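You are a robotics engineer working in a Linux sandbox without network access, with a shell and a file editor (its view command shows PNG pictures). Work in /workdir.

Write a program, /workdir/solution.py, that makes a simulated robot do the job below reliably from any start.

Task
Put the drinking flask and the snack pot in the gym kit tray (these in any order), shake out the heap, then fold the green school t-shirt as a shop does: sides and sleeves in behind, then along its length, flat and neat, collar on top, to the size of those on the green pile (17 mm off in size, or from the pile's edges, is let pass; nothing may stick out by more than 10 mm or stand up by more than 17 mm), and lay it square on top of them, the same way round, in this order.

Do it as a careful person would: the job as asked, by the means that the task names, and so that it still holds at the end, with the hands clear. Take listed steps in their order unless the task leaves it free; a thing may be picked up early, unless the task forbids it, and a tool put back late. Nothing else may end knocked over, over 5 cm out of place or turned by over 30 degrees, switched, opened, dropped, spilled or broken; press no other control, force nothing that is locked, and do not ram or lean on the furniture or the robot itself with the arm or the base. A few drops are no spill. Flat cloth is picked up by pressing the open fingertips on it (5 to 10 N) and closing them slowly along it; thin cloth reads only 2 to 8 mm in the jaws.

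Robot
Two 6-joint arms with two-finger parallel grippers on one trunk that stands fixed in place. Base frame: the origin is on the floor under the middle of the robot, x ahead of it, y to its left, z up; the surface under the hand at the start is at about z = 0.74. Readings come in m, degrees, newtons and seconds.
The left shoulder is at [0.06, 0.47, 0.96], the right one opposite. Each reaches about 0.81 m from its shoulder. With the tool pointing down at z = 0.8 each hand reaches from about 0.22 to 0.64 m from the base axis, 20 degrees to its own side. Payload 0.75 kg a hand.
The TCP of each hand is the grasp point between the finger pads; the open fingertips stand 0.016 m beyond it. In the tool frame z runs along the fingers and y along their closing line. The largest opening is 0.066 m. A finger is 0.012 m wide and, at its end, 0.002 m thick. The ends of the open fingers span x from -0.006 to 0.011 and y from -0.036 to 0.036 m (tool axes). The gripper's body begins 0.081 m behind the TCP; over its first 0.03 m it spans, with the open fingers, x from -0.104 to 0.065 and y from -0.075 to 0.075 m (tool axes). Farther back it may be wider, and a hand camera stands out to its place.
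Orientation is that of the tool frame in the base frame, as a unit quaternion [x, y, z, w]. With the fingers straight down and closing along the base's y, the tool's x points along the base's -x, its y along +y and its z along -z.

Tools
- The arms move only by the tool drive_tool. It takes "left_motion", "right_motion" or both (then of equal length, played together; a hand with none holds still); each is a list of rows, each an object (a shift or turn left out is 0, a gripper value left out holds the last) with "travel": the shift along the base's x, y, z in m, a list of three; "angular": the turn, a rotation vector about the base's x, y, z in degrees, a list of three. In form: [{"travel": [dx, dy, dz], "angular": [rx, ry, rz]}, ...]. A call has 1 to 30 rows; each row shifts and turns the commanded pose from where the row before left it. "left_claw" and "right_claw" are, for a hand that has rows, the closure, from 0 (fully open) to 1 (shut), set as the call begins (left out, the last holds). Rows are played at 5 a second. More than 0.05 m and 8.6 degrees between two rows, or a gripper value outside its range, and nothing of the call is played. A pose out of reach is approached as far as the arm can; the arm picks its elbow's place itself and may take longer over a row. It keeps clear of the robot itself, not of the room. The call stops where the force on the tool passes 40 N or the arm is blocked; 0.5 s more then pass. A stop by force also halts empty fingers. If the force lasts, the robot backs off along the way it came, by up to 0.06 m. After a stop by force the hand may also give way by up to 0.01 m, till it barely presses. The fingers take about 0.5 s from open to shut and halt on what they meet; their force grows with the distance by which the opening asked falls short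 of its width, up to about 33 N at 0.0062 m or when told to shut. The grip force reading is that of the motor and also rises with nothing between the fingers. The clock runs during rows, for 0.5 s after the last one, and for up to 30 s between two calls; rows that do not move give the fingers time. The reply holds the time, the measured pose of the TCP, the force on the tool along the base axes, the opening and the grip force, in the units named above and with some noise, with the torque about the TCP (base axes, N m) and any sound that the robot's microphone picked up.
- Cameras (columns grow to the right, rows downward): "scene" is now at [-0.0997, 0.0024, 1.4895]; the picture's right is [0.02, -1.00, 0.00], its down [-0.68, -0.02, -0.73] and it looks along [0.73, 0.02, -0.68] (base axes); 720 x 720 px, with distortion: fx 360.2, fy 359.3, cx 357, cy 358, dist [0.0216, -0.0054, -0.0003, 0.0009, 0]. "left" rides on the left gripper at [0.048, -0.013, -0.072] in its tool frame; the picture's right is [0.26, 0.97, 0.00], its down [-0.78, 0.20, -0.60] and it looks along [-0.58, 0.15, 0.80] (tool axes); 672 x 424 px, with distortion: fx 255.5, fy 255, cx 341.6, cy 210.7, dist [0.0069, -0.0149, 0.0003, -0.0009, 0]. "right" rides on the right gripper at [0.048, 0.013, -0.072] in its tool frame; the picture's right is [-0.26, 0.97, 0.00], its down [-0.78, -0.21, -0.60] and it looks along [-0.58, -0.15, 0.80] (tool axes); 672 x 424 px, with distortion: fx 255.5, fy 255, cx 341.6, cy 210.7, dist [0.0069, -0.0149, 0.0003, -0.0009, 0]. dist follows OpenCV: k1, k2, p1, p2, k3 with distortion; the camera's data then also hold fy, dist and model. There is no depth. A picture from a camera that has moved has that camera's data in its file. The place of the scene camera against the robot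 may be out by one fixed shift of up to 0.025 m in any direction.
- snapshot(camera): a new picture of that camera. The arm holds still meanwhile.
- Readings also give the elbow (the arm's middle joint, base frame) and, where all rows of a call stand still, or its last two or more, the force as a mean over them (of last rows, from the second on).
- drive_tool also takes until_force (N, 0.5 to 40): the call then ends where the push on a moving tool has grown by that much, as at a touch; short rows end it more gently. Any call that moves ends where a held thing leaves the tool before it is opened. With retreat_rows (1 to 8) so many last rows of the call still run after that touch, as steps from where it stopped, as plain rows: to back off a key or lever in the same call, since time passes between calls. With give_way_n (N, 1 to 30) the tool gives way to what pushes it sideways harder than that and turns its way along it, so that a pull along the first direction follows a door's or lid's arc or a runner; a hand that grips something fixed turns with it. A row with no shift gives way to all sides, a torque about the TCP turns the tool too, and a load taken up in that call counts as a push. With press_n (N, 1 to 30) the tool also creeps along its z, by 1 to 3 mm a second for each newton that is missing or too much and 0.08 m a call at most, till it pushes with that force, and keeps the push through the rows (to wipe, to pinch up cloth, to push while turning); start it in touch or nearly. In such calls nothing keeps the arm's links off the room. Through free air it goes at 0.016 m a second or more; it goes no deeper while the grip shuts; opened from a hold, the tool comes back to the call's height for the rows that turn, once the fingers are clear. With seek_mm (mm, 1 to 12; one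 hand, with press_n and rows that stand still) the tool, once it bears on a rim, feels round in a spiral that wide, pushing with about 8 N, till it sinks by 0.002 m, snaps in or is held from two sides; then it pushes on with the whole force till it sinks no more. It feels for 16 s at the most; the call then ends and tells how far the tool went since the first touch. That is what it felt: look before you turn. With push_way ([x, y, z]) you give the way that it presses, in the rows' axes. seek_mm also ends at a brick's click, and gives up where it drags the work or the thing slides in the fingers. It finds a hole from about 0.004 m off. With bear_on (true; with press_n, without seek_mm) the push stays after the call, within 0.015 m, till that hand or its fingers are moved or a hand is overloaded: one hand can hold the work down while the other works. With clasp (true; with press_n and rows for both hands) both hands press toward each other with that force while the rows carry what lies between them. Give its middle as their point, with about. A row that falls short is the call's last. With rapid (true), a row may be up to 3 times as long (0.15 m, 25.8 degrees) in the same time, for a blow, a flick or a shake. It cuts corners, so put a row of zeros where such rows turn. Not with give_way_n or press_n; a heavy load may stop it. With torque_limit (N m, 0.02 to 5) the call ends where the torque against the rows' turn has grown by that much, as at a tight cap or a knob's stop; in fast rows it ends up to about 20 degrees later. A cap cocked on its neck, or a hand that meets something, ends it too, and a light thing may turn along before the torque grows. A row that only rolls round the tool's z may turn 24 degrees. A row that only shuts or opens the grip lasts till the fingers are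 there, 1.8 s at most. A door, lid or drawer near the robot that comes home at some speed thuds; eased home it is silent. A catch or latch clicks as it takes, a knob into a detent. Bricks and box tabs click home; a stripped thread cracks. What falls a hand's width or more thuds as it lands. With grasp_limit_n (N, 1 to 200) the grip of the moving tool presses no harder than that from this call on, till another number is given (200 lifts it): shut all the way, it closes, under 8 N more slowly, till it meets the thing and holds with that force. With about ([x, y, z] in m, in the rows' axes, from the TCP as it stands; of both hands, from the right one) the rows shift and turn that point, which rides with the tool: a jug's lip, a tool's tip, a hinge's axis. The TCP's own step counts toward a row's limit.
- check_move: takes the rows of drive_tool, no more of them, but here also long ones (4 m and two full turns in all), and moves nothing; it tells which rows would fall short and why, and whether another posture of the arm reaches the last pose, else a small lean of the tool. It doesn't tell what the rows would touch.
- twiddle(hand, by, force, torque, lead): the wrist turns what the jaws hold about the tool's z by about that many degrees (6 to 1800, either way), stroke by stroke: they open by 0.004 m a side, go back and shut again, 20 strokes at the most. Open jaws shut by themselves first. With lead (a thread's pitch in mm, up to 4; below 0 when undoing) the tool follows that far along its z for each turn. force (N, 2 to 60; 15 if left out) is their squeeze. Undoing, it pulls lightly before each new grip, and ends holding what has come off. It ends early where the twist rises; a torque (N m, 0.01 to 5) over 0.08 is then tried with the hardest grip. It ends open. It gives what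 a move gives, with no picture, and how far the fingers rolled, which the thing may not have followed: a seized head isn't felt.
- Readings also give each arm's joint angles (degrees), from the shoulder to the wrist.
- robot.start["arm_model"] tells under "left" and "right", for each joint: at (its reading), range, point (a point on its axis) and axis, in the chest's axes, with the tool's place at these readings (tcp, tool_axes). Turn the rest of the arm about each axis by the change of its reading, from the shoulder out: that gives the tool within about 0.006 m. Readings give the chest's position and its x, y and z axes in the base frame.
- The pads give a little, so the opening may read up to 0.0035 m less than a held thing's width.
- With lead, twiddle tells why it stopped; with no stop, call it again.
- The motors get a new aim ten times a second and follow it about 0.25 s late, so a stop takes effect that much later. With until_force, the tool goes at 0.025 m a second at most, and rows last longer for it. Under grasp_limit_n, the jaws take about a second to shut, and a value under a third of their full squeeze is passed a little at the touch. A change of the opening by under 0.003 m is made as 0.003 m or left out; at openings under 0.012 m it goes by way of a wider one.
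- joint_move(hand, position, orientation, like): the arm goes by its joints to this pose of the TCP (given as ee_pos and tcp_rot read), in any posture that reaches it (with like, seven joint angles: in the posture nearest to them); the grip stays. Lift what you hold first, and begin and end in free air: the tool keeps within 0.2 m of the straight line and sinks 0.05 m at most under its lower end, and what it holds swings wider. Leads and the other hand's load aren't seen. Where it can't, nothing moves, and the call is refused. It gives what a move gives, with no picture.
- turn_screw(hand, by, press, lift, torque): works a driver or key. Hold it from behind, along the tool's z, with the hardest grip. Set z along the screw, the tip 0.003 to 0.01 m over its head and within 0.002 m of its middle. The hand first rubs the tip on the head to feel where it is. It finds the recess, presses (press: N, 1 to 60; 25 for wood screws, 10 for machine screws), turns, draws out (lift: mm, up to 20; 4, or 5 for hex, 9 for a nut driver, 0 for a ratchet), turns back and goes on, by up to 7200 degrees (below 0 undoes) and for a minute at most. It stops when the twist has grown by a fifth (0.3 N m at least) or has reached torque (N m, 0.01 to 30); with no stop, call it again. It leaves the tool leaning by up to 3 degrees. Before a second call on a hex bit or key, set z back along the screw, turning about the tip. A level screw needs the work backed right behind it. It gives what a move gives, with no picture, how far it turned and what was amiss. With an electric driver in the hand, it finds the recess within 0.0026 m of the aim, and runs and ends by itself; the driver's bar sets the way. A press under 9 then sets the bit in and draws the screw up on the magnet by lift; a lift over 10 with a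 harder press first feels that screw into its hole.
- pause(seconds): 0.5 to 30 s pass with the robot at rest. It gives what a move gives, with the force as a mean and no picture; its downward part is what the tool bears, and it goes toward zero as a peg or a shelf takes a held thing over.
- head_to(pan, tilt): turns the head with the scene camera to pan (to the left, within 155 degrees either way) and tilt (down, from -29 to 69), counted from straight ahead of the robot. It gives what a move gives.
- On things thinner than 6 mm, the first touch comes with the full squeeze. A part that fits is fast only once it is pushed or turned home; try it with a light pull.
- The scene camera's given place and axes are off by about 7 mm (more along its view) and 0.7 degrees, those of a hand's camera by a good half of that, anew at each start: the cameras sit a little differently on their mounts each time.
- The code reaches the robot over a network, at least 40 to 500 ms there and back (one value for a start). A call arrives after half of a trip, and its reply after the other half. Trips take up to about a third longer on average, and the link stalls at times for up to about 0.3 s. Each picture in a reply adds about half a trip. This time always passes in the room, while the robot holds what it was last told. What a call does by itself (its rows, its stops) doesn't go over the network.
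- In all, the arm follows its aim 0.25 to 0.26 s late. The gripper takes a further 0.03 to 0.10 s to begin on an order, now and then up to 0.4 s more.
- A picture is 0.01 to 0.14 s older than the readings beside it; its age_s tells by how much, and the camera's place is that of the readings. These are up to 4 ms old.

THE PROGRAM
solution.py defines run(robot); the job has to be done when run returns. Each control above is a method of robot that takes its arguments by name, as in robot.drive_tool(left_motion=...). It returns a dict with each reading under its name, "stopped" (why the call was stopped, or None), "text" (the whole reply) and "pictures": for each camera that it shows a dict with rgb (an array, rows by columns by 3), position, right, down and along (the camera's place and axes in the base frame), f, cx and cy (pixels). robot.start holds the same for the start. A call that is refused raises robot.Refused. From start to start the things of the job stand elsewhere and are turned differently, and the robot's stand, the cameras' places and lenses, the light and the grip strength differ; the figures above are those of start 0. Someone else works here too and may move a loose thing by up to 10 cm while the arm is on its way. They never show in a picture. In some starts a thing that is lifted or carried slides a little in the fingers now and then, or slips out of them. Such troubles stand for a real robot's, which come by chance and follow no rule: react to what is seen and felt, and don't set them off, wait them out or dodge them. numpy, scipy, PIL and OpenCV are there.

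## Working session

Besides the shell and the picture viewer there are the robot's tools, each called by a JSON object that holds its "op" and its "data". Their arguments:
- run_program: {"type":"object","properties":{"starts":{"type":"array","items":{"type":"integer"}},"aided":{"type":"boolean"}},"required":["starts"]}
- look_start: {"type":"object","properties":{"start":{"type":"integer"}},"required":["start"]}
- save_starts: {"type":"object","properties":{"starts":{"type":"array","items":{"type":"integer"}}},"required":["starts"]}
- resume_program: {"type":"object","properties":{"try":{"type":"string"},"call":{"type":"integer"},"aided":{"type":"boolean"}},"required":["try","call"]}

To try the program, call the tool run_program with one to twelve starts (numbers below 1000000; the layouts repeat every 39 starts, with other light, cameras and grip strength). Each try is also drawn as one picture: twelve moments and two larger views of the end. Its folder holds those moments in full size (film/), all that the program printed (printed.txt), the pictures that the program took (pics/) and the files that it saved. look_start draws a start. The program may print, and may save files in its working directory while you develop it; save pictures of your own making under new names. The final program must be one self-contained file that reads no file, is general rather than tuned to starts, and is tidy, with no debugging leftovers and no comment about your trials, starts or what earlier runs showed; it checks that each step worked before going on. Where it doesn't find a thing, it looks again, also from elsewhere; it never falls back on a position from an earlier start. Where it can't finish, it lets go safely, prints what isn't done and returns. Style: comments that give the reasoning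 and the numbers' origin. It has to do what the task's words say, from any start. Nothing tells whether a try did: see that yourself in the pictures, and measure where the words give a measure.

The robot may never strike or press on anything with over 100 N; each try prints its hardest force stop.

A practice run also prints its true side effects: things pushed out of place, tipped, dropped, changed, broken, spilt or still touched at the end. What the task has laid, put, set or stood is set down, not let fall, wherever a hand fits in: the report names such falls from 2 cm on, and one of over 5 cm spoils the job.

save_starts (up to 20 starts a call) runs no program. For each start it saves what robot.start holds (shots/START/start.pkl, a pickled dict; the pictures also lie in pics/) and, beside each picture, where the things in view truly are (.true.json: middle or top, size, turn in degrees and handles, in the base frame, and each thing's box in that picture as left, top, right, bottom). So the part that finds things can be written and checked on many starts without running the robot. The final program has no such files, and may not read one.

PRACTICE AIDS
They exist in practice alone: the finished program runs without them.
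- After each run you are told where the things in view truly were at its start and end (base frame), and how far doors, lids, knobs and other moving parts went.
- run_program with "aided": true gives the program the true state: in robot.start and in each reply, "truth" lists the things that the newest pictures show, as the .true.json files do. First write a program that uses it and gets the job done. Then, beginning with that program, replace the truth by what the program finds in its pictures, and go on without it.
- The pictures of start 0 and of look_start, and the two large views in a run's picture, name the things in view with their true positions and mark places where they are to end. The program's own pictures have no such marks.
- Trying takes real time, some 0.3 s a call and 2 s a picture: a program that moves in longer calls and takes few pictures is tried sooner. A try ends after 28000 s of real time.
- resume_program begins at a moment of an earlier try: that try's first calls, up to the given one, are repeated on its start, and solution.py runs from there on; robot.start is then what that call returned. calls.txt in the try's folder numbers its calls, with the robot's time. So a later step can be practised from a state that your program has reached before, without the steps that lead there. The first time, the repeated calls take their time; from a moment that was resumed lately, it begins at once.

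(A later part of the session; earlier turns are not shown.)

```bash
cd /workdir/dev; cat cloth.py unfold.py debug.py
```

```text
# ----------------------------------------------------------------------------------------------
# Seeing the shirt
# ----------------------------------------------------------------------------------------------
CELL = 0.002
PLAN = np.stack(np.meshgrid(np.arange(0.19, 0.93, CELL), np.arange(-0.46, 0.52, CELL), indexing="ij"), -1)


def from_plan(cells):
    return PLAN[0, 0] + np.asarray(cells, float) * CELL


def to_plan(points):
    return (np.asarray(points, float) - PLAN[0, 0]) / CELL


def resampled(ring, step):
    """Evenly spaced points round a closed outline."""
    ring = np.vstack([ring, ring[:1]])
    run = np.r_[0, np.cumsum(np.linalg.norm(np.diff(ring, axis=0), axis=1))]
    return np.stack([np.interp(np.arange(0, run[-1], step), run, part) for part in ring.T], -1)


# The flat shirt, measured in the head's picture: (up from the hem, to the left of the middle line).
# Hem corner, armpit, the sleeve's two corners, shoulder and the neck's point.
HALF = np.array([(0, 0.154), (0.24, 0.158), (0.232, 0.198), (0.322, 0.255), (0.376, 0.147), (0.42, 0.051)])
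SHIRT_LONG = HALF[-1, 0]
EDGE = resampled(np.vstack([HALF, (0.40, 0), HALF[::-1] * (1, -1)]), 0.004)
# The corners that it is handled by, each with a point 3 cm in along the corner's bisector.
CORNERS = {(name, side): np.array([tip, tip + 0.03 * way(inwards)]) * (1, side) for side in (1, -1)
           for name, tip, inwards in (("hem", HALF[0], -45), ("sleeve", HALF[3], -105))}


def printed(green, rgb):
    """The yellow sun and the white letters: holes in the green that hold far more red than it does."""
    cloth = green > 0.5
    red = rgb[..., 0].astype(float)
    return ndimage.binary_fill_holes(cloth) & ~cloth & (red > min(2 * np.median(np.r_[red[cloth], 0]) + 20, 235))


class Cloth:
    """The shirt as the head sees it, drawn from straight above as if it were `height` thick."""

    def __init__(self, view, balance, pile, height=0.005):
        ground = np.dstack([PLAN, np.full(PLAN.shape[:2], TABLE + height)])
        green = likeness(view, balance, *GREEN)
        if pile is not None:
            hull = cv2.convexHull(view.pixel(placed(box(PILE_LONG + 0.02, PILE_WIDE + 0.02, 0, PILE_TALL), pile))
                                  .astype(np.int32))
            cv2.fillConvexPoly(green, hull, 0)
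        self.green = view.sample(green, ground)
        self.rgb = view.sample(view.rgb, ground)
        parts, count = ndimage.label(ndimage.binary_closing(self.green > 0.5, iterations=2))
        sizes = np.bincount(parts.ravel(), minlength=2)[1:]
        self.mask = ndimage.binary_fill_holes(parts == 1 + np.argmax(sizes))
        self.area = self.mask.sum() * CELL ** 2
        if self.area < 0.008:
            raise Trouble("the shirt is not to be seen")
        self.points = PLAN[self.mask]
        self.outside = (ndimage.distance_transform_edt(~self.mask) - ndimage.distance_transform_edt(self.mask)) * CELL
        self.middle = self.points.mean(0)
        self.print = PLAN[printed(self.green, self.rgb) & self.mask]
        outline = max(cv2.findContours(self.mask.astype(np.uint8), cv2.RETR_EXTERNAL, cv2.CHAIN_APPROX_NONE)[0], key=len)
        self.outline = resampled(ndimage.gaussian_filter1d(from_plan(outline[:, 0, ::-1]), 1.5, axis=0, mode="wrap"), CELL)

    def inwards(self, point, radius=0.04):
        """From a point of the outline into the cloth."""
        return unit(self.points[np.linalg.norm(self.points - point, axis=1) < radius].mean(0) - point)

    def corners(self, radius=0.04):
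        """The outline's points where the cloth fills under 140 degrees of a circle round them."""
        disc = cv2.getStructuringElement(cv2.MORPH_ELLIPSE, (2 * round(radius / CELL) + 1,) * 2).astype(np.float32)
        filled = cv2.filter2D(self.mask.astype(np.float32), -1, disc / disc.sum())
        angles = 360 * ndimage.map_coordinates(filled, to_plan(self.outline).T, order=1)
        sharpest = (angles == ndimage.minimum_filter1d(angles, 31, mode="wrap")) & (angles < 140)
        return self.outline[sharpest], angles[sharpest]

    def tips(self, point):
        """The outline's points that lie farther from `point` than their neighbours, farthest first."""
        far = np.linalg.norm(self.outline - point, axis=1)
        peaks = np.flatnonzero(far == ndimage.maximum_filter1d(far, 41, mode="wrap"))
        return self.outline[peaks[np.argsort(-far[peaks])]]

    def corner_near(self, tip, inner):
        """The outline's corner that is expected at `tip`, pointing away from `inner`; or None."""
        near = self.outline[np.linalg.norm(self.outline - tip, axis=1) < 0.035]
        return near[np.argmax(near @ (tip - inner))] if len(near) else None

    def pose_from_grips(self, left, right):
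        """Laid down from two grips, the shirt lies doubled along the line between them. The pair of
        points on its edge that best explains the outline tells which part lies where. Returns
        the pose of the part that reaches farthest towards the robot, and the mean misfit."""
        span, across = np.linalg.norm(left - right), unit(left - right)
        bins = np.arange(0.07, span - 0.04, 0.01)

        def free_edge(points, start, line):
            edge = np.zeros(len(bins) + 1)
            np.maximum.at(edge, np.digitize((points - start) @ line, bins), np.abs(beside(points, start, line)))
            return edge[1:-1]

        def misfit(pair):
            line = unit(pair[0] - pair[1])
            gaps = free_edge(EDGE, pair.mean(0) - line * span / 2, line) - seen
            # The crease may have rolled by some 2 cm either way.
            return np.minimum(np.abs(gaps - np.clip(np.median(gaps), -0.02, 0.03)), 0.03).mean()

        seen = free_edge(self.points, right, across)
        grips = np.array([point + unit((0.22, 0) - point) * 0.018 for point in EDGE[::2]])
        pairs = [np.array([first, second]) for first in grips[grips[:, 1] >= 0] for second in grips
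                 if -0.025 < np.linalg.norm(first - second) - min(span, 0.48) < 0.05]
        pair = min(pairs, key=misfit)
        error, depths = misfit(pair), beside(EDGE, pair[1], unit(pair[0] - pair[1]))
        if depths.max() > -depths.min():
            pair = pair * (1, -1)
        yaw = bearing(across) - bearing(pair[0] - pair[1])
        pose = np.r_[(left + right) / 2 - turned(pair.mean(0), yaw), yaw]
        return self.fit(pose, EDGE[beside(on_shirt(pose, EDGE), right, across) < -0.06]), error

    def gaps(self, points):
        """How far these points lie outside the cloth."""
        return ndimage.map_coordinates(self.outside, to_plan(points).T, order=1, mode="nearest")

    def fit(self, pose, edge=EDGE):
        """The pose near this one that lays these points of the flat shirt's edge on the outline."""
        for scale in (0.02, 0.005):
            pose = pose + optimize.least_squares(lambda step: self.gaps(on_shirt(pose + step, edge)), np.zeros(3),
                                                 loss="cauchy", f_scale=scale, x_scale=(0.01, 0.01, 3)).x
        return pose

    def nearest(self, point):
        return self.outline[np.argmin(np.linalg.norm(self.outline - point, axis=1))]

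    def sides(self, pose, stations):
        """How far the cloth reaches to the right and left of the pose's line, at each station along it."""
        along, aside = in_shirt(pose, self.points).T
        bands = [aside[np.abs(along - station) < 0.012] for station in stations]
        return np.array([(band.min(), band.max()) if len(band) else (0, 0) for band in bands]) + (-CELL / 2, CELL / 2)

    def oblong(self, yaw):
        """The shirt with its sides folded in, its collar roughly towards `yaw`: the pose of the middle of
        its straight end, its length, and its widths from that end to the collar."""
        pose = np.r_[self.middle, yaw]
        for _ in range(3):
            along, aside = in_shirt(pose, self.points).T
            # A corner that stands up seems to lie farther off, so the middle one of five ends counts.
            first = np.median([np.min(along[np.abs(aside - band) < 0.01], initial=along.mean())
                               for band in np.linspace(-0.06, 0.06, 5)]) - CELL / 2
            last = np.percentile(along, 99.9)
            stations = np.linspace(first + 0.04, last - 0.04, 7)
            sides = self.sides(pose, stations)
            slope, aside = np.polyfit(stations - first, sides.mean(1), 1)
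            pose = np.r_[on_shirt(pose, (first, aside)), pose[2] + math.degrees(slope)]
        return pose, last - first, sides[:, 1] - sides[:, 0]


def beside(points, start, line):
    """How far the points lie to the right of this line."""
    return (points - start) @ (line[1], -line[0])


def on_shirt(pose, points):
    """Where points of the flat shirt lie; its pose is the middle of the hem and the collar's bearing."""
    return pose[:2] + np.asarray(points) @ np.array([way(pose[2]), way(pose[2] + 90)])


def in_shirt(pose, points):
    return (np.asarray(points)[..., :2] - pose[:2]) @ np.array([way(pose[2]), way(pose[2] + 90)]).T


def from_other_end(pose, length):
    return np.r_[on_shirt(pose, (length, 0)), wrap(pose[2] + 180)]


def see_shirt(bench, height=0.005):
    return Cloth(bench.look(), bench.balance, bench.pile, height)


# ----------------------------------------------------------------------------------------------
# Shaking out the heap
# ----------------------------------------------------------------------------------------------
PACKET_WIDE, PACKET_LONG = 0.184, 0.224     # the shirts on the pile, as the head measures them
FOLD_LINE = 0.100       # where to pinch for a side fold; the crease comes to lie some 7 mm farther in
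SHOULDER_GRIP = 0.135   # from the middle line to the first grip on a shoulder, just inside its seam


def draw_out(bench):
    """The left hand lifts the shirt, shakes it and draws it across the table. What trails is the
    point farthest from the grip, so a corner of the hem or the end of a sleeve."""
    # The way is 0.15 m longer than the shirt, which pulls out a tip that has landed tucked under.
    start, end = np.array([0.28, -0.09]), np.array([0.65, 0.43])

    def over(share, height):
        return aloft("left", start + (end - start) * share, height)

    hang(bench, {"left": [over(0.2, 0.56)]}, shakes=2)
    carry(bench, {"left": [over(0, 0.53), over(0.15, 0.42), over(0.6, 0.14), over(1, 0.025)]}, speed=0.3)


def take_both_ends(bench):
    """Goes from tip to trailing tip till the shirt's whole diagonal lies between the two."""
    cloth = see_shirt(bench, 0.012)
    # On its far side the heap's outline is that of its top, with bare table at the seeming place.
    corners = [point for point in cloth.corners(0.03)[0] if cloth.inwards(point)[0] > -0.6]
    tips = sorted(corners, key=lambda point: -np.linalg.norm(point - cloth.middle)) + [cloth.nearest(SHOULDER["left"][:2])]
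    # Drawn out and less the grip, the diagonal measures 0.44 to 0.48 m.
    for enough in (0.445, 0.435, 0.42, 0.40):
        tips = [point for point in tips if in_reach("left", point)]
        if not tips:
            raise Trouble("the shirt is out of reach")
        log('ONE', np.round(tips[0], 3))  #dbg
        take_hold(bench, {"left": tip_grip(cloth, tips[0])})
        draw_out(bench)
        cloth = see_shirt(bench)
        tips = cloth.tips(bench.spot("left"))
        lengths = np.linalg.norm(tips - bench.spot("left"), axis=1)
        log('strip', np.round(tips[:3], 3).tolist(), np.round(lengths[:3], 3))  #dbg
        ends = [point for point in tips[lengths > enough] if in_reach("right", point)]
        if ends:
            return take_hold(bench, {"right": tip_grip(cloth, ends[0])})
        let_go(bench, ["left"])
    raise Trouble("the heap does not come apart")


def lay_by_ends(bench):
    """Held by two points, the shirt is shaken and laid away from the robot, so that what hung lowest
    lies where both hands reach it."""
    ys = {"right": -0.14, "left": bench.span() + 0.01 - 0.14}
    hang(bench, abreast(ys, [(0.42, 0.46)]), shakes=2)
    paths = abreast(ys, LAY[NEAR])
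    paths["left"][-1][0][1] -= 0.025    # slack, or it would spring away when one hand lets go
    spread(bench, paths)


def better_grip(bench, cloth):
    """Which hand is to take which part of the shirt next, and by what grip. Held by its diagonal,
    the shirt lies doubled, and the shoulder above the held hem corner sticks out. Held by both
    sleeves, it lies open with the hem towards the robot."""
    left, right = bench.spot("left"), bench.spot("right")
    pose, misfit = cloth.pose_from_grips(left, right)
    held = dict(zip(HANDS, in_shirt(pose, [left, right])))
    log('found', round(misfit, 4), np.round(pose, 3), np.round(in_shirt(pose, [left, right]), 3).tolist())  #dbg
    low, high = sorted(HANDS, key=lambda hand: held[hand][0])
    if held[low][0] < 0.09:
        side = np.sign(held[low][1])
        hand, part, tip = high, "shoulder", on_shirt(pose, (0.382, SHOULDER_GRIP * side))
        point, inwards = cloth.nearest(tip), unit(bench.spot(low) - tip)
        # If the other half reaches over the new line between the hands, it may stay hung over it.
        line = unit(held[high] - held[low])
        shoulder, hem = (abs(wrap(bearing(spot - held[low]) - bearing(line)))
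                         for spot in (in_shirt(pose, tip), CORNERS["hem", -side][0]))
        log('clear', round(shoulder - hem))  #dbg
        safe = shoulder > hem - 9        # degrees; a corner of up to 4 cm slips off
    else:
        tip, inner = on_shirt(pose, CORNERS["hem", np.sign(held["left"][1])])
        hand, part, point, inwards = "left", "hem", cloth.corner_near(tip, inner), unit(inner - tip)
        safe = point is not None and held[low][0] > 0.2
    if misfit > 0.011 or not safe or np.linalg.norm(point - tip) > 0.035 or not in_reach(hand, point):
        raise Trouble("the shirt does not fall open")
    return hand, part, (point, inwards, bearing(inwards))


def shake_out(bench):
    """Ends with the shirt held along one side. Returns the hand at the hem and the one at the shoulder."""
    take_both_ends(bench)
    for attempt in range(3):
        lay_by_ends(bench)
        hand, part, grip = better_grip(bench, see_shirt(bench))
        log('NEXT', hand, part, np.round(grip[0], 3))  #dbg
        let_go(bench, [hand])
        take_hold(bench, {hand: grip})
        if part == "shoulder":
            return OTHER[hand], hand
    raise Trouble("the shirt does not fall open")

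# ---- development only
import os, time, pickle, sys
START=int(os.getcwd().split('start')[-1].split('_')[0]) if 'start' in os.path.basename(os.getcwd()) else 0
_T0=time.time(); _LOG=open('log.txt','a') if 'runs' in os.getcwd() else sys.stdout
TRUTH=[None]; PICS=[]
def log(*a):
    print(*a,file=_LOG,flush=True)
def truth(name='green school t-shirt'):
    t=[x for x in (TRUTH[0] or []) if x['name']==name]
    return t[0] if t else None
_move=Arms.move; _pic=Arms.picture; _NCALL=[0]
def _caller():
    f=sys._getframe(2)
    while f.f_code.co_name in('go','carry','follow'): f=f.f_back
    return f
def _lmove(s,paths,*a,**k):
    stop=_move(s,paths,*a,**k); r=s.reply
    o='[%4.0f|%5.1f] %s'%(time.time()-_T0,r['clock'],(_caller()).f_code.co_name[:12].ljust(12))
    for h in paths:
        z=s.turn(h).apply(UP)
        o+=' %s %s e=%s l=%.0f F=%s w=%.1f'%(h[0].upper(),np.round(s.tip(h),3),np.round((s.tip(h)-s.aim[h][0])*1000).astype(int),np.degrees(np.arccos(min(-z[2],1))),np.round(r[h+'_contact_force']).astype(int),r[h+'_width']*1000)
    ex=[l for l in r['text'].split('\n') if not l.startswith(('left_','right_','clock','chest','head','left joints allow','right joints allow','stops so far'))]
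    log(o,*ex); _state(s)
    return stop
def _lpic(s,camera):
    r=s.robot.snapshot(camera=camera); TRUTH[0]=r.get('truth') or TRUTH[0]; t=truth()
    f=sorted(x for x in os.listdir('pics') if x.endswith(camera+'.png'))
    f=f[-1] if f else '?'
    log('  pic',f,*((t['own_corners'],t.get('neck'),'open',t['lies_open'],'top',t['top_z']) if t and camera=='scene' else ()))
    PICS.append(dict(file=f,reply={k:v for k,v in s.reply.items() if k not in('pictures','truth')},truth=TRUTH[0],aim={h:(s.aim[h][0],s.aim[h][1].as_quat()) for h in HANDS},wish={h:s.wish[h].as_quat() for h in HANDS}))
    pickle.dump(PICS,open('pics.pkl','wb')); _state(s)
    return r['pictures'][camera]
Arms.move=_lmove; Arms.picture=_lpic

_locate=locate
def locate(view,balance,name,near,within):
    p,q=_locate(view,balance,name,near,within)
    N={'pot':'snack pot','flask':'drinking flask','tray':'gym kit tray','pile':'folded green t-shirt'}
    t=truth(N.get(name))
    log('  locate',name,np.round(p,3),'q=%.2f'%q,*(('err',np.round((p[:2]-t['centre'][:2])*1000)) if t else ()))
    return p,q
def guarded(f):
    def run(robot):
        try: f(robot)
        except Exception as e:
            import traceback; log(traceback.format_exc()); print('ERR',repr(e)[:100])
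    return run
def resumed(robot,run_dir):
    """dev: a Bench in the state of an earlier run at this moment"""
    d='/workdir/runs/'+run_dir; now=robot.start['clock']; log('resume at',now,sorted(robot.start)[:4])
    b=Bench(robot)
    b.fix,b.offset,b.balance,b.hand_balance=pickle.load(open(d+'/cal.pkl','rb'))[:4]
    pickle.dump((b.fix,b.offset,b.balance,b.hand_balance),open('cal.pkl','wb'))
    if os.path.exists(d+'/pile.pkl'): b.pile=pickle.load(open(d+'/pile.pkl','rb')); pickle.dump(b.pile,open('pile.pkl','wb'))
    if os.path.exists(d+'/states.pkl'): S=pickle.load(open(d+'/states.pkl','rb'))
    else: S=[dict(p,clock=p['reply']['clock']) for p in pickle.load(open(d+'/pics.pkl','rb'))]
    p=[p for p in S if p['clock']<=now+0.05][-1]
    for h in HANDS:
        b.aim[h]=(p['aim'][h][0],Rotation.from_quat(p['aim'][h][1])); b.wish[h]=Rotation.from_quat(p['wish'][h]) if 'wish' in p else b.aim[h][1]
    STATES.append(p)
    return b
STATES=[]
def _state(s):
    STATES.append(dict(clock=s.reply['clock'],aim={h:(s.aim[h][0],s.aim[h][1].as_quat()) for h in HANDS},wish={h:s.wish[h].as_quat() for h in HANDS}))
    pickle.dump(STATES,open('states.pkl','wb'))
```

```bash
cd /workdir/dev; cat camera.py things.py bench.py stow.py
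```

```text
# ----------------------------------------------------------------------------------------------
# The cameras
# ----------------------------------------------------------------------------------------------
class View:
    """A picture with its camera. `fix` corrects the camera's place (m) and its aim (rad)."""

    def __init__(self, picture, fix=(0.0,) * 6):
        self.picture = picture
        self.rgb = picture["rgb"]
        self.place = np.array(picture["position"], float) + fix[:3]
        given = Rotation.from_matrix(np.array([picture[key] for key in ("right", "down", "along")]).T)
        self.axes = (Rotation.from_rotvec(fix[3:]) * given).as_matrix()
        self.focal = np.array([picture["f"], picture.get("fy", picture["f"])])
        self.centre = np.array([picture["cx"], picture["cy"]])
        self.dist = np.array(picture.get("dist", np.zeros(5)), float)

    def pixel(self, points):
        local = (np.asarray(points, float) - self.place) @ self.axes
        depth = np.maximum(local[..., 2], 1e-3)
        x, y = local[..., 0] / depth, local[..., 1] / depth
        k1, k2, p1, p2, k3 = self.dist
        square = np.minimum(x * x + y * y, 3.0)     # the lens model holds inside the picture only
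        radial = 1 + square * (k1 + square * (k2 + square * k3))
        return np.stack([x * radial + 2 * p1 * x * y + p2 * (square + 2 * x * x),
                         y * radial + 2 * p2 * x * y + p1 * (square + 2 * y * y)], -1) * self.focal + self.centre

    def ray(self, pixels):
        flat = ((np.asarray(pixels, float) - self.centre) / self.focal).reshape(-1, 1, 2)
        flat = cv2.undistortPoints(flat, np.eye(3), self.dist).reshape(-1, 2)
        return (np.c_[flat, np.ones(len(flat))] @ self.axes.T).reshape(*np.shape(pixels)[:-1], 3)

    def on_plane(self, pixels, height):
        """x and y of what these pixels show, if it is so high above the table."""
        rays = self.ray(pixels)
        return self.place[:2] + rays[..., :2] * (TABLE + height - self.place[2]) / rays[..., 2:]

    def sample(self, image, points):
        pixels = self.pixel(points).astype(np.float32)
        return cv2.remap(image, pixels[..., 0], pixels[..., 1], cv2.INTER_LINEAR)


def finger_fit(view, tip, turn, opening, side, shifts):
    """How well one open finger, a dark wedge against the table, fits at each shift in the picture."""
    def darkness(along, beyond):
        along, beyond = np.broadcast_arrays(np.atleast_1d(along), beyond)
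        points = tip + turn.apply(np.c_[np.full(along.size, FINGER_EDGE), side * (opening / 2 + beyond), along])
        spots = view.pixel(points)[None] + shifts[:, None]
        return ndimage.map_coordinates(dark, [spots[..., 1], spots[..., 0]], order=1).mean(1)

    grey = cv2.cvtColor(view.rgb, cv2.COLOR_RGB2GRAY).astype(np.float32)
    column, row = np.round(view.pixel(tip)).astype(int)
    bright = np.percentile(grey[max(row - 30, 0):row + 30, max(column - 40, 0):column + 40], 70)
    dark = np.clip((0.85 - grey / bright) / 0.65, 0, 1)
    back = np.linspace(0.002, 0.022, 6)
    beside = darkness(-back[:4], -0.006) + darkness(-back[:3], 0.010 + 0.6 * back[:3])
    return darkness(-back, 0.001 + 0.2 * back) - beside / 3 - darkness(0.005, np.array([-0.002, 0.001, 0.004])) / 2


FINGER_EDGE = 0.006     # tool x of the finger's edge that faces the head: half its width


def square(reach, step):
    steps = np.arange(-reach, reach + step / 2, step)
    return np.stack(np.meshgrid(steps, steps), -1).reshape(-1, 2)


def see_fingertips(shots):
    """For each shot (hand, view, tip, turn, opening) that shows both fingers: the hand, the point
    between their ends and its pixel. All are off by about the same shift, that of the camera."""
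    shifts = square(30, 1.0)                        # 25 mm, 7 mm and 0.7 degrees, with room to spare
    fits = [ndimage.maximum_filter(finger_fit(*shot[1:], side, shifts).reshape(61, 61), 5)
            for shot in shots for side in (1, -1)]
    shifts = shifts[np.argmax(ndimage.gaussian_filter(sum(fits), 1))] + square(5, 0.25)
    found = []
    for hand, view, tip, turn, opening in shots:
        fits = np.array([finger_fit(view, tip, turn, opening, side, shifts) for side in (1, -1)])
        if fits.max(1).min() > 0.35:
            point = tip + turn.apply((FINGER_EDGE, 0, 0))
            found.append((hand, point, view.pixel(point) + shifts[fits.argmax(1)].mean(0)))
    return found


def fit_camera(picture, sightings):
    """The correction of the head camera, and of each arm's readings, that puts the fingertips where
    they were seen. Also gives by how many pixels each sighting is missed."""
    hands, points, pixels = (np.array(part) for part in zip(*sightings))
    likely = np.array([0.016] * 3 + [math.radians(0.7)] * 3 + [0.004] * 4)

    def misses(fix):
        offsets = np.where((hands == "left")[:, None], [*fix[6:8], 0], [*fix[8:], 0])
        return View(picture, fix[:6]).pixel(points + offsets) - pixels

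    fix = optimize.least_squares(lambda fix: np.r_[misses(fix).ravel(), fix / likely * 0.7], np.zeros(10),
                                 x_scale=likely, loss="soft_l1", f_scale=1.5).x
    return fix[:6], {"left": np.r_[fix[6:8], 0], "right": np.r_[fix[8:], 0]}, np.linalg.norm(misses(fix), axis=1)


# ----------------------------------------------------------------------------------------------
# Finding the solid things
# ----------------------------------------------------------------------------------------------
TABLE_X, TABLE_Y = (0.215, 0.90), (-0.45, 0.52)      # the part of the table top that the head sees
BOARD = 0.006                                           # the board that all but the heap stand on
POT_LONG, POT_WIDE, POT_TALL = 0.064, 0.050, 0.033
FLASK_WIDE, FLASK_TALL, FLASK_BLUE = 0.043, 0.103, 0.068   # blue up to its white cap
TRAY_LONG, TRAY_WIDE, TRAY_TALL, TRAY_FLOOR = 0.150, 0.130, 0.030, 0.004
PILE_LONG, PILE_WIDE, PILE_TALL = 0.214, 0.176, 0.042


def ramp(values, low, high):
    return np.clip((values - low) / (high - low), 0, 1)


def colours(view, balance):
    """Hue (degrees), saturation and brightness, after the table's grey has been made neutral."""
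    rgb = cv2.GaussianBlur(view.rgb.astype(np.float32), (0, 0), 0.6) * np.float32(balance.mean() / balance)
    return np.moveaxis(cv2.cvtColor(rgb + 3, cv2.COLOR_RGB2HSV), -1, 0)


def table_grey(view):
    """The median colour of the pale, bare table."""
    x, y = np.meshgrid(np.linspace(0.25, 0.85, 40), np.linspace(-0.12, 0.48, 40))
    rgb = view.sample(view.rgb, np.stack([x, y, np.full_like(x, TABLE)], -1)).reshape(-1, 3).astype(float)
    bare = rgb.min(1) > np.maximum(0.7 * rgb.max(1), 50)
    return np.median(rgb[bare] if bare.any() else rgb, axis=0)


def likeness(view, balance, hues, least_saturation, least_chroma):
    """From 0 to 1, how well each pixel fits this colour."""
    hue, saturation, brightness = colours(view, balance)
    hue = hue - 10 * ramp(brightness, 220, 255)     # overexposed, the warm colours turn yellower
    off = np.abs(wrap(hue - sum(hues) / 2)) - (hues[1] - hues[0]) / 2
    return (ramp(-off, -4, 4) * ramp(saturation, least_saturation - 0.08, least_saturation + 0.08)
            * ramp(saturation * brightness, least_chroma * 0.8, least_chroma * 1.2)).astype(np.float32)


# Hues, least saturation and least chroma, each about halfway between the thing and the board.
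BLUE, ORANGE, YELLOW = ((198, 250), 0.42, 15), ((-5, 25), 0.25, 66), ((28, 70), 0.25, 70)
GREEN = ((105, 186), 0.25, 3)       # overexposed, it turns cyan


def box(long, wide, low, high, radius=0.0):
    return np.array([[*(np.sign(way(angle)) * (long / 2 - radius, wide / 2 - radius) + way(angle) * radius), z]
                     for angle in range(15, 360, 30) for z in (low, high)])


def placed(shape, pose):
    """The points of a shape at the pose (x, y, yaw in degrees), standing on the board."""
    return Rotation.from_euler("z", pose[2], degrees=True).apply(shape) + at(pose, BOARD)


ROUND = np.array([way(angle) * FLASK_WIDE / 2 for angle in range(0, 360, 20)])
SHAPES = {
    "pot": (ORANGE, box(POT_LONG, POT_WIDE, POT_TALL - 0.006, POT_TALL)),
    "flask": (BLUE, np.array([[*rim, z] for rim in ROUND for z in (0, FLASK_BLUE)])),
    "lying flask": (BLUE, np.array([[x, rim[0], rim[1] + FLASK_WIDE / 2] for rim in ROUND
                                    for x in (-FLASK_BLUE / 2, FLASK_BLUE / 2)])),
    "tray": (YELLOW, box(TRAY_LONG, TRAY_WIDE, 0, TRAY_TALL, 0.015)),
    "pile": (GREEN, np.array([[x, y * side, z] for side in (1, -1) for z in (0.012, PILE_TALL - 0.002)
                              for x, y in ((0.102, 0.05), (0.085, 0.088), (-0.092, 0.084), (-0.105, 0.04))])),
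}


def outline_fit(view, like, shape, pose, margin):
    """The colour's step across the shape's outline, `margin` pixels to either side, from 0 to 1."""
    hull = cv2.convexHull(view.pixel(placed(shape, pose)).astype(np.float32))[:, 0].astype(float)
    edges = np.roll(hull, -1, 0) - hull
    lengths = np.linalg.norm(edges, axis=1) + 1e-9
    normals = np.c_[edges[:, 1], -edges[:, 0]] / lengths[:, None]
    spots = hull[:, None] + edges[:, None] * ((np.arange(16) + 0.5) / 16)[:, None]
    offsets = np.array([-1, -0.5, 0.5, 1])
    points = spots + normals[:, None] * offsets[:, None, None, None] * margin
    seen = ndimage.map_coordinates(like, [points[..., 1], points[..., 0]], order=1).mean(2)
    return -np.sign(offsets) @ seen @ lengths / lengths.sum() / 2


def locate(view, balance, name, near, within):
    """The best pose (x, y, yaw) of the named thing around `near`, and how well it fits."""
    colour, shape = SHAPES[name]
    like = likeness(view, balance, *colour)
    cell = 0.004
    x, y = np.meshgrid(np.arange(*TABLE_X, cell), np.arange(*TABLE_Y, cell), indexing="ij")
    plan = view.sample(like, np.stack([x, y, np.full_like(x, TABLE + BOARD + shape[:, 2].mean())], -1))
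    # Patches of the thing's size that are full of its colour, with little of it around.
    size = max(int(np.ptp(shape[:, 1]) / cell), 3)
    fill = ndimage.uniform_filter(plan, size) - 0.5 * ndimage.uniform_filter(plan, 2 * size)
    fill[np.hypot(x - near[0], y - near[1]) > within] = -1
    peaks = np.argwhere(fill == ndimage.maximum_filter(fill, size // 2))
    spots = [(x[i, j], y[i, j]) for i, j in sorted(peaks, key=lambda peak: -fill[tuple(peak)])[:3]]
    per_metre = view.focal[0] / np.linalg.norm(at(spots[0], 0) - view.place)
    yaws = (0,) if name == "flask" else range(-75, 91, 15)
    poses = [np.array([spot[0] + ahead, spot[1], yaw])
             for spot in spots for yaw in yaws for ahead in (-0.012, 0, 0.012)]
    for margin in (0.012, 0.004):
        def misfit(pose):
            return -outline_fit(view, like, shape, pose, margin * per_metre)
        fits = [optimize.minimize(misfit, pose, method="Nelder-Mead", options={
            "initial_simplex": np.vstack([pose, pose + np.diag([margin / 2, margin / 2, 4])]),
            "xatol": 0.05, "fatol": 3e-4, "maxfev": 120}) for pose in sorted(poses, key=misfit)[:4]]
        poses = [fit.x for fit in fits]
    best = min(fits, key=lambda fit: fit.fun)
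    return np.array([*best.x[:2], wrap(best.x[2], 180)]), -best.fun


# ----------------------------------------------------------------------------------------------
# The robot at its table
# ----------------------------------------------------------------------------------------------
PARK = {"left": at((0.33, 0.40), 0.22), "right": at((0.33, -0.42), 0.22)}   # hides nothing from the head
BOARD_SIDE = ((0.52, -0.28), 0.28)      # where the right hand can work: middle and radius
FOUND = 0.35                            # least outline fit; things in full view reach 0.5 to 0.9


def closure(opening):
    return 1 - min(opening / 0.066, 1)


class Bench(Arms):
    """The arms together with the head camera, which is calibrated on their own fingertips."""

    def __init__(self, robot):
        super().__init__(robot)
        self.fix, self.balance, self.hand_balance = np.zeros(6), np.ones(3), np.ones(3)
        self.pile = None

    def look(self):
        return View(self.picture("scene"), self.fix)

    def lag(self, hand):
        """How far the soft arm rests from its command."""
        return self.tip(hand) - self.aim[hand][0]

    def go(self, paths, **options):
        """A move that has to arrive."""
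        stop = self.move(paths, **options)
        if stop:
            raise Trouble(f"a move was stopped: {stop}")

    def spot(self, hand):
        return self.tip(hand)[:2]

    def span(self):
        return np.linalg.norm(self.spot("left") - self.spot("right"))

    def press(self, hands, force, rows, **options):
        """Feels down for what is below. The command creeps on under the tips, by 1 mm for 1.2 N."""
        stop = self.move({hand: [(None, None)] for hand in hands}, rows=[rows],
                         press_n=force, push_way=[0, 0, -1], **options)
        for hand in hands:
            self.aim[hand] = (np.r_[self.aim[hand][0][:2], self.tip(hand)[2] - force / 1200], self.aim[hand][1])
        return stop

    def grip(self, hands, opening, rows=4):
        """The rows move by a hair: in still ones the robot waits up to 5 s on fingers that creep."""
        return self.move({hand: [(self.aim[hand][0] - UP * 0.0011 * (1 - row % 2), None) for row in range(rows)]
                          for hand in hands}, claw=closure(opening))

    def park(self, hands=HANDS):
        """Straight up off whatever is below, then aside."""
        self.go({hand: [(at(self.aim[hand][0], max(self.aim[hand][0][2] - TABLE, 0.14)), None),
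                        (PARK[hand], tool())] for hand in hands}, claw=0)

    def calibrate(self):
        """The head camera's data are out by up to 5 cm on the table. The fingertips, held just over
        its bare parts, near and far, tie the picture to the arms."""
        self.reply = self.robot.head_to(pan=0, tilt=45)
        stations = [{"left": (0.29, 0.37), "right": (0.28, -0.10)}, {"left": (0.56, 0.38), "right": (0.47, -0.12)}]
        facing = tool(0, -15)       # leant towards the head, the fingers are seen at full length
        shots = []
        for aside in (0, 0.02, -0.02):
            for station in stations:
                self.go({hand: [(at(self.aim[hand][0], max(self.aim[hand][0][2] - TABLE, 0.15)), None),
                                (at(np.add(xy, (-abs(aside), aside)), 0.15), facing),
                                (at(np.add(xy, (-abs(aside), aside)), 0.02), None)]
                         for hand, xy in station.items()}, claw=0)
                picture = self.picture("scene")
                shots += [(hand, View(picture), self.tip(hand), self.turn(hand), self.opening(hand)) for hand in HANDS]
            sightings = see_fingertips(shots)
            if len(sightings) >= 4:
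                fix, offset, misses = fit_camera(picture, sightings)
                if np.sum(misses < 2) >= 4:
                    self.fix, self.offset, self.balance = fix, offset, table_grey(View(picture, fix))
                    self.hand_balance = table_grey(View(self.picture("right")))
                    for hand in HANDS:
                        self.aim[hand] = (self.aim[hand][0] + offset[hand], self.aim[hand][1])
                    return
        raise Trouble("the head camera does not find the fingertips")

    def hand_view(self, hand):
        return View(self.picture(hand), np.r_[self.offset[hand], 0, 0, 0])

    def find(self, name, view=None, near=BOARD_SIDE, least=FOUND):
        """The pose of a solid thing. What the head misses, hidden or washed out by the light, the right
        hand's camera looks for too. Then the arms move, and both look again."""
        for station in (at((0.50, -0.28), 0.17), PARK["right"], at((0.46, -0.15), 0.2), None):
            view = view or self.look()
            pose, fit = locate(view, self.balance, name, *near)
            if fit > least:
                return pose
            close = self.hand_view("right")
            pose, fit = locate(close, self.hand_balance, name, *near)
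            if fit > FOUND:
                # That camera's aim is out by some degrees; the tray, seen by both, tells how much.
                (here, first), (there, second) = (locate(*camera, "tray", *BOARD_SIDE)
                                                  for camera in ((view, self.balance), (close, self.hand_balance)))
                agreed = min(first, second) > FOUND and np.linalg.norm(here[:2] - there[:2]) < 0.04
                return pose + (here - there) * agreed
            if station is not None:
                self.go({hand: [(self.aim[hand][0] + UP * 0.05, None), end]
                         for hand, end in zip(HANDS, ((PARK["left"], tool()), (station, tool(0, 10))))})
            view, near = None, BOARD_SIDE
        raise Trouble(f"the {name} is not to be seen")

    def see_from_hand(self, hand, colour, around):
        """Where the open or holding hand's own camera sees the middle of this colour, near the point
        `around` and on its level; None if it doesn't. The gap between the fingers, found in the same
        picture, takes out the error of the camera's mount."""
        view, turn = self.hand_view(hand), self.turn(hand)
        if self.opening(hand) > 0.06:
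            across = np.linspace(-0.044, 0.044, 177)
            line = self.tip(hand) + turn.apply(np.c_[0 * across - FINGER_EDGE, across, 0 * across - 0.012])
            rise = ndimage.gaussian_filter1d(np.log(view.sample(view.rgb, line[None])[0].max(1) + 20.0), 2, order=1)
            view.place -= turn.apply((0, (across[np.argmax(rise[:45])] + across[132 + np.argmin(rise[132:])]) / 2, 0))
        ground = np.asarray(around) + np.c_[square(0.06, 0.002), np.zeros(61 * 61)]
        weights = view.sample(likeness(view, self.hand_balance, *colour), ground[None])[0]
        return weights @ ground / weights.sum() if weights.sum() > 60 else None


# ----------------------------------------------------------------------------------------------
# The flask and the pot go in the tray
# ----------------------------------------------------------------------------------------------
# For each thing: its width in the jaws, the height of the grip, the height of its colour's top, how
# far it can slide down in the fingers and still be held, and its place in the tray (ahead, left). So staggered, the two leave room for the open fingers and
# neither hides the other from the head. The flask is held above its middle, where it hangs upright
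# even if it turns between the pads.
STOWED = {"pot": (POT_WIDE, 0.024, POT_TALL, 0.022, (-0.024, -0.008)),
          "flask": (FLASK_WIDE, 0.071, FLASK_BLUE, 0.048, (0.036, 0.024))}
STOW_LEAN = 22          # lifts the far side of the gripper's body over the flask
OVER_ALL = 0.15         # fingertips this high clear the flask and hide nothing below from the head
RISING_LAG = 0.017      # a rising arm comes to rest about this much below its command
GLIMPSED = 0.15         # least outline fit of a thing that is tipped or half hidden


def turned(offset, yaw):
    return offset[0] * way(yaw) + offset[1] * way(yaw + 90)


def in_tray(pose, tray):
    ahead, left = turned(pose[:2] - tray[:2], -tray[2])
    return abs(ahead) < TRAY_LONG / 2 and abs(left) < TRAY_WIDE / 2


def stow(bench, hand="right"):
    """Ends only when both are seen in the tray, with the hand away."""
    for attempt in range(8):
        bench.park()
        view = bench.look()
        tray = bench.find("tray", view)
        poses = {name: bench.find(name, view, least=GLIMPSED) for name in STOWED}
        left_out = [name for name in STOWED if not in_tray(poses[name], tray)]
        if not left_out:
            return
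        for name in left_out:
            taken = take(bench, hand, name, poses[name])
            if taken:
                set_down(bench, hand, name, *taken)
            back = bench.tip(hand) - bench.turn(hand).apply(UP) * 0.08
            bench.go({hand: [(back, None), (at(back, OVER_ALL + RISING_LAG), None)]}, claw=None if taken else 0)
            if not taken:
                break
    raise Trouble("the flask and the pot are not both in the tray")


def take(bench, hand, name, pose):
    """Grips the thing and returns its pose and the tray's, or None. Both are looked for once more
    from above the thing, as someone may have moved them."""
    width, grip_height, top, _, _ = STOWED[name]
    for attempt in range(4):
        yaw = outwards(hand, pose) if name == "flask" else pose[2]
        turn = within_reach(hand, at(pose, 0.06), tool(yaw, STOW_LEAN))
        if turn is None:
            raise Trouble(f"the {name} is out of reach")
        along, across = turn.apply(UP), turn.apply((0, 1, 0))
        tip = at(pose, BOARD + grip_height) + along * TCP_TO_TIP
        above = tip + along * (TABLE + OVER_ALL - tip[2]) / along[2]
        bench.go({hand: [(above, turn)]}, claw=0)
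        view = bench.look()
        before, pose, tray = pose, bench.find(name, view, least=GLIMPSED), bench.find("tray", view)
        if (np.linalg.norm(pose[:2] - before[:2]) < 0.012 and np.allclose(bench.aim[hand][0], above)
                and (name == "flask" or abs(wrap(pose[2] - yaw, 180)) < 10)):
            break
    else:
        return None
    tip[:2] += pose[:2] - before[:2]
    # The fingers pass the thing by 8 mm a side, so the hand's camera lines them up from just above it.
    close = tip + along * (TABLE + BOARD + top + 0.018 - tip[2]) / along[2]
    if bench.move({hand: [(close - bench.lag(hand) * (1, 1, 0), None)]}, speed=0.15):
        return None
    seen = bench.see_from_hand(hand, SHAPES[name][0], at(pose, BOARD + top - (0.02 if name == "flask" else 0)))
    if seen is None:
        return None
    tip += across * ((seen - tip) @ across)
    aside = across * ((tip - bench.tip(hand)) @ across)
    stop = bench.move({hand: [(bench.aim[hand][0] + aside, None), (tip - bench.lag(hand) * (1, 1, 0), None)]}, speed=0.08)
    off = bench.tip(hand) - tip
    if stop or off[2] > 0.012 or abs(off @ across) > 0.008:       # a finger has landed on it
        return None
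    bench.grip([hand], 0, rows=6)
    return (pose, tray) if abs(bench.opening(hand) - width) < 0.007 else None


def set_down(bench, hand, name, pose, tray):
    """Carries the held thing over the wall, high enough even if it slides, and stands it in its place."""
    width, _, top, slide, place = STOWED[name]
    gripped, turn, lift = bench.tip(hand), bench.aim[hand][1], TRAY_TALL + slide + 0.005
    if bench.move({hand: [(gripped + UP * (lift + RISING_LAG), None)]}, speed=0.12):
        return
    high = gripped[2] + lift - bench.lag(hand)[2]
    for attempt in range(3):
        if name == "pot":
            turn = Rotation.from_euler("z", tray[2] - yaw_of(turn), degrees=True) * turn
        spot = tray[:2] + turned(place, tray[2]) + gripped[:2] - pose[:2]
        if bench.move({hand: [(np.r_[bench.aim[hand][0][:2], high], None), (np.r_[spot, high], turn)]}, speed=0.12):
            return
        # The hand hides much of the tray now, so only a clear sight of it elsewhere counts.
        seen, fit = locate(bench.look(), bench.balance, "tray", tray, 0.13)
        if fit < FOUND or np.linalg.norm(seen[:2] - tray[:2]) < 0.012:
            break
        tray = seen
    # How low it hangs is not known, so it goes down by feel from where it could first touch.
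    low = np.r_[spot, gripped[2] + TRAY_FLOOR + slide] - bench.lag(hand) * (1, 1, 0)
    if bench.move({hand: [(np.r_[low[:2], bench.aim[hand][0][2]], None), (low, None)]}, speed=0.08):
        return
    for attempt in range(5):
        before = bench.tip(hand)[2]
        bench.press([hand], 3, rows=8)
        if before - bench.tip(hand)[2] < 0.004 or bench.tip(hand)[2] < gripped[2] + TRAY_FLOOR + 0.002:
            break
    bench.grip([hand], width + 0.013)
```

```bash
cd /workdir/dev; cp fold.py /tmp/fold_033.py; cat /tmp/t/d3.py; cat /tmp/t/zs.py; tail -30 ../runs/033_start46/calls.txt | cut -c1-120
```

```text
exec(open('/tmp/t/dry.py').read())
import traceback
def tr(name,f):
    try: r=f(); print('ok',name); return r
    except Exception as e: print('FAIL',name); traceback.print_exc()
FULL=np.vstack([HALF,(0.40,0),HALF[::-1]*(1,-1)])
def setsee(*polys):
    L=list(polys)
    def f(bench,height=0):
        c=synth(L.pop(0) if len(L)>1 else L[0]); c.print=np.zeros((0,2)); return c
    solution.see_shirt=f
def rect(pose,L,W): return on_shirt(np.array(pose,float),[(0,-W/2),(L,-W/2),(L,W/2),(0,W/2)])
b.pile=np.array([0.38,-0.295,2.0])
heap=np.array([0.45,0.14])+np.array([way(a)*(0.1+0.03*(a%90==0)) for a in range(0,360,15)])
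strip=np.array([(0.31,0.39),(0.40,0.2),(0.40,-0.05),(0.36,-0.09),(0.30,0.1)])
for pair in ([(0.31,0.24),(0.012,-0.142)],[(0.012,0.142),(0.31,-0.24)],[(0.31,0.24),(0.31,-0.24)]):
    b.park(); setsee(heap,strip); tr('ends',lambda:take_both_ends(b)); tr('lay',lambda:lay_by_ends(b))
    L,R=b.spot('left'),b.spot('right'); pair=np.array(pair); yaw=bearing(L-R)-bearing(pair[0]-pair[1]); pose=np.r_[(L+R)/2-turned(pair.mean(0),yaw),yaw]
    P=on_shirt(pose,resampled(FULL,0.004)); u=unit(L-R); d=beside(P,R,u); n=np.array([u[1],-u[0]])
    P=P+np.outer(-np.abs(d)-d,n); m=np.zeros(PLAN.shape[:2],np.uint8)
    for sel in (d>=0,d<0):
        k=np.flatnonzero(sel&~np.roll(sel,1))[0]; Q=np.roll(P,-k,0)[np.roll(sel,-k)]; cv2.fillPoly(m,[np.round(to_plan(Q))[:,::-1].astype(np.int32)],1)
    o=max(cv2.findContours(m,cv2.RETR_EXTERNAL,cv2.CHAIN_APPROX_NONE)[0],key=len); c=synth(from_plan(o[:,0,::-1]))
    ch=tr('better',lambda:better_grip(b,c)); print(ch)
    if ch: let_go(b,[ch[0]]); tr('take',lambda:take_hold(b,{ch[0]:ch[2]})); tr('side',lambda:lay_by_side(b,ch[0],False,False)); tr('aside',lambda:lay_aside(b))
for hands in (('right','left'),('left','right')):
  for free in (NEAR,FAR):
    for x0 in (0.30,0.5):
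        b.park(); take_hold(b,{'right':(np.array([x0,-0.09]),way(90),90),'left':(np.array([x0,0.31]),way(-90),-90)})
        tr('side',lambda:lay_by_side(b,hands[1],True,free==FAR))
    side=free*SIDE[hands[1]]; hem=b.spot(hands[0]); yaw=bearing(b.spot(hands[1])-hem); pose=np.r_[hem+turned((-0.015,0.1*side),yaw),yaw]
    tr('wipe',lambda:wipe_off(b,np.array([free,0.])))
    Q=FULL.copy(); Q[:,1]=np.maximum(Q[:,1]*side,-0.093)*side; c=synth(on_shirt(pose,Q))
    tr('second %s %s %s'%(hands,free,np.round(pose,3)),lambda:second_side(b,hands,c,pose,side,0.093))
    setsee(rect(pose,0.42,0.186)); tr('turn',lambda:turn_strip(b,hands[1]))
for hands in (('right','left'),('left','right')):
  for pose in ((0.63,0,180),(0.635,0.01,184),(0.62,-0.01,176)):
    b.park(); s=SIDE[hands[1]]; setsee(rect((0.40,0.1-0.2*s,90*s),0.42,0.184),rect(pose,0.42,0.184)); r=tr('turn2',lambda:turn_strip(b,hands[1]))
    if r: tr('fold_length',lambda:fold_length(b,*r))
    setsee(rect((0.27,0,0),0.224,0.186)); solution.locate=lambda *a:(b.pile,0.9); tr('pile',lambda:lay_on_pile(b))
b.park(); setsee(rect((0.66,0.02,186),0.42,0.184),rect((0.63,0,180),0.42,0.184)); tr('again',lambda:slide_strip(b,np.array((0.66,0.02,-174)),-1));tr('again',lambda:slide_strip(b,np.array((0.66,0.02,186)),1))
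"""zs.py RUN START from [cols]: zoomed scene pictures of the end game"""
import sys,re; sys.path.insert(0,'/workdir/dev')
from off import *
d=rundir(sys.argv[1],sys.argv[2]); ims=[];L=[]
for f in re.findall(r'pic (\d+_\w+.png)',open(d+'/log.txt').read()):
    if int(f[:3])<int(sys.argv[3]): continue
    im=Image.open(d+'/pics/'+f)
    ims.append((im.crop((275,325,545,505)) if 'scene' in f else im.rotate(180).crop((200,110,500,310))).resize((660,440),Image.LANCZOS)); L.append(f[:5])
mont(ims,int(sys.argv[4]) if len(sys.argv)>4 else 3,'/tmp/o.png',L)
105 182.2 s drive_tool
106 184.0 s drive_tool
107 189.3 s drive_tool
108 189.4 s snapshot
109 190.7 s drive_tool
110 193.0 s drive_tool
111 193.1 s snapshot
112 195.2 s drive_tool
113 196.5 s drive_tool
114 198.1 s drive_tool
115 199.3 s drive_tool
116 200.1 s drive_tool
117 201.4 s drive_tool
118 202.8 s drive_tool
119 202.8 s snapshot
120 206.7 s drive_tool
121 206.7 s snapshot
122 212.7 s drive_tool
123 212.8 s snapshot
124 214.0 s drive_tool
125 215.8 s drive_tool
126 215.9 s snapshot
127 217.5 s drive_tool
128 217.6 s snapshot
129 218.8 s drive_tool
130 220.6 s drive_tool
131 220.6 s snapshot
132 223.6 s drive_tool
133 223.7 s snapshot
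134 223.8 s snapshot
```

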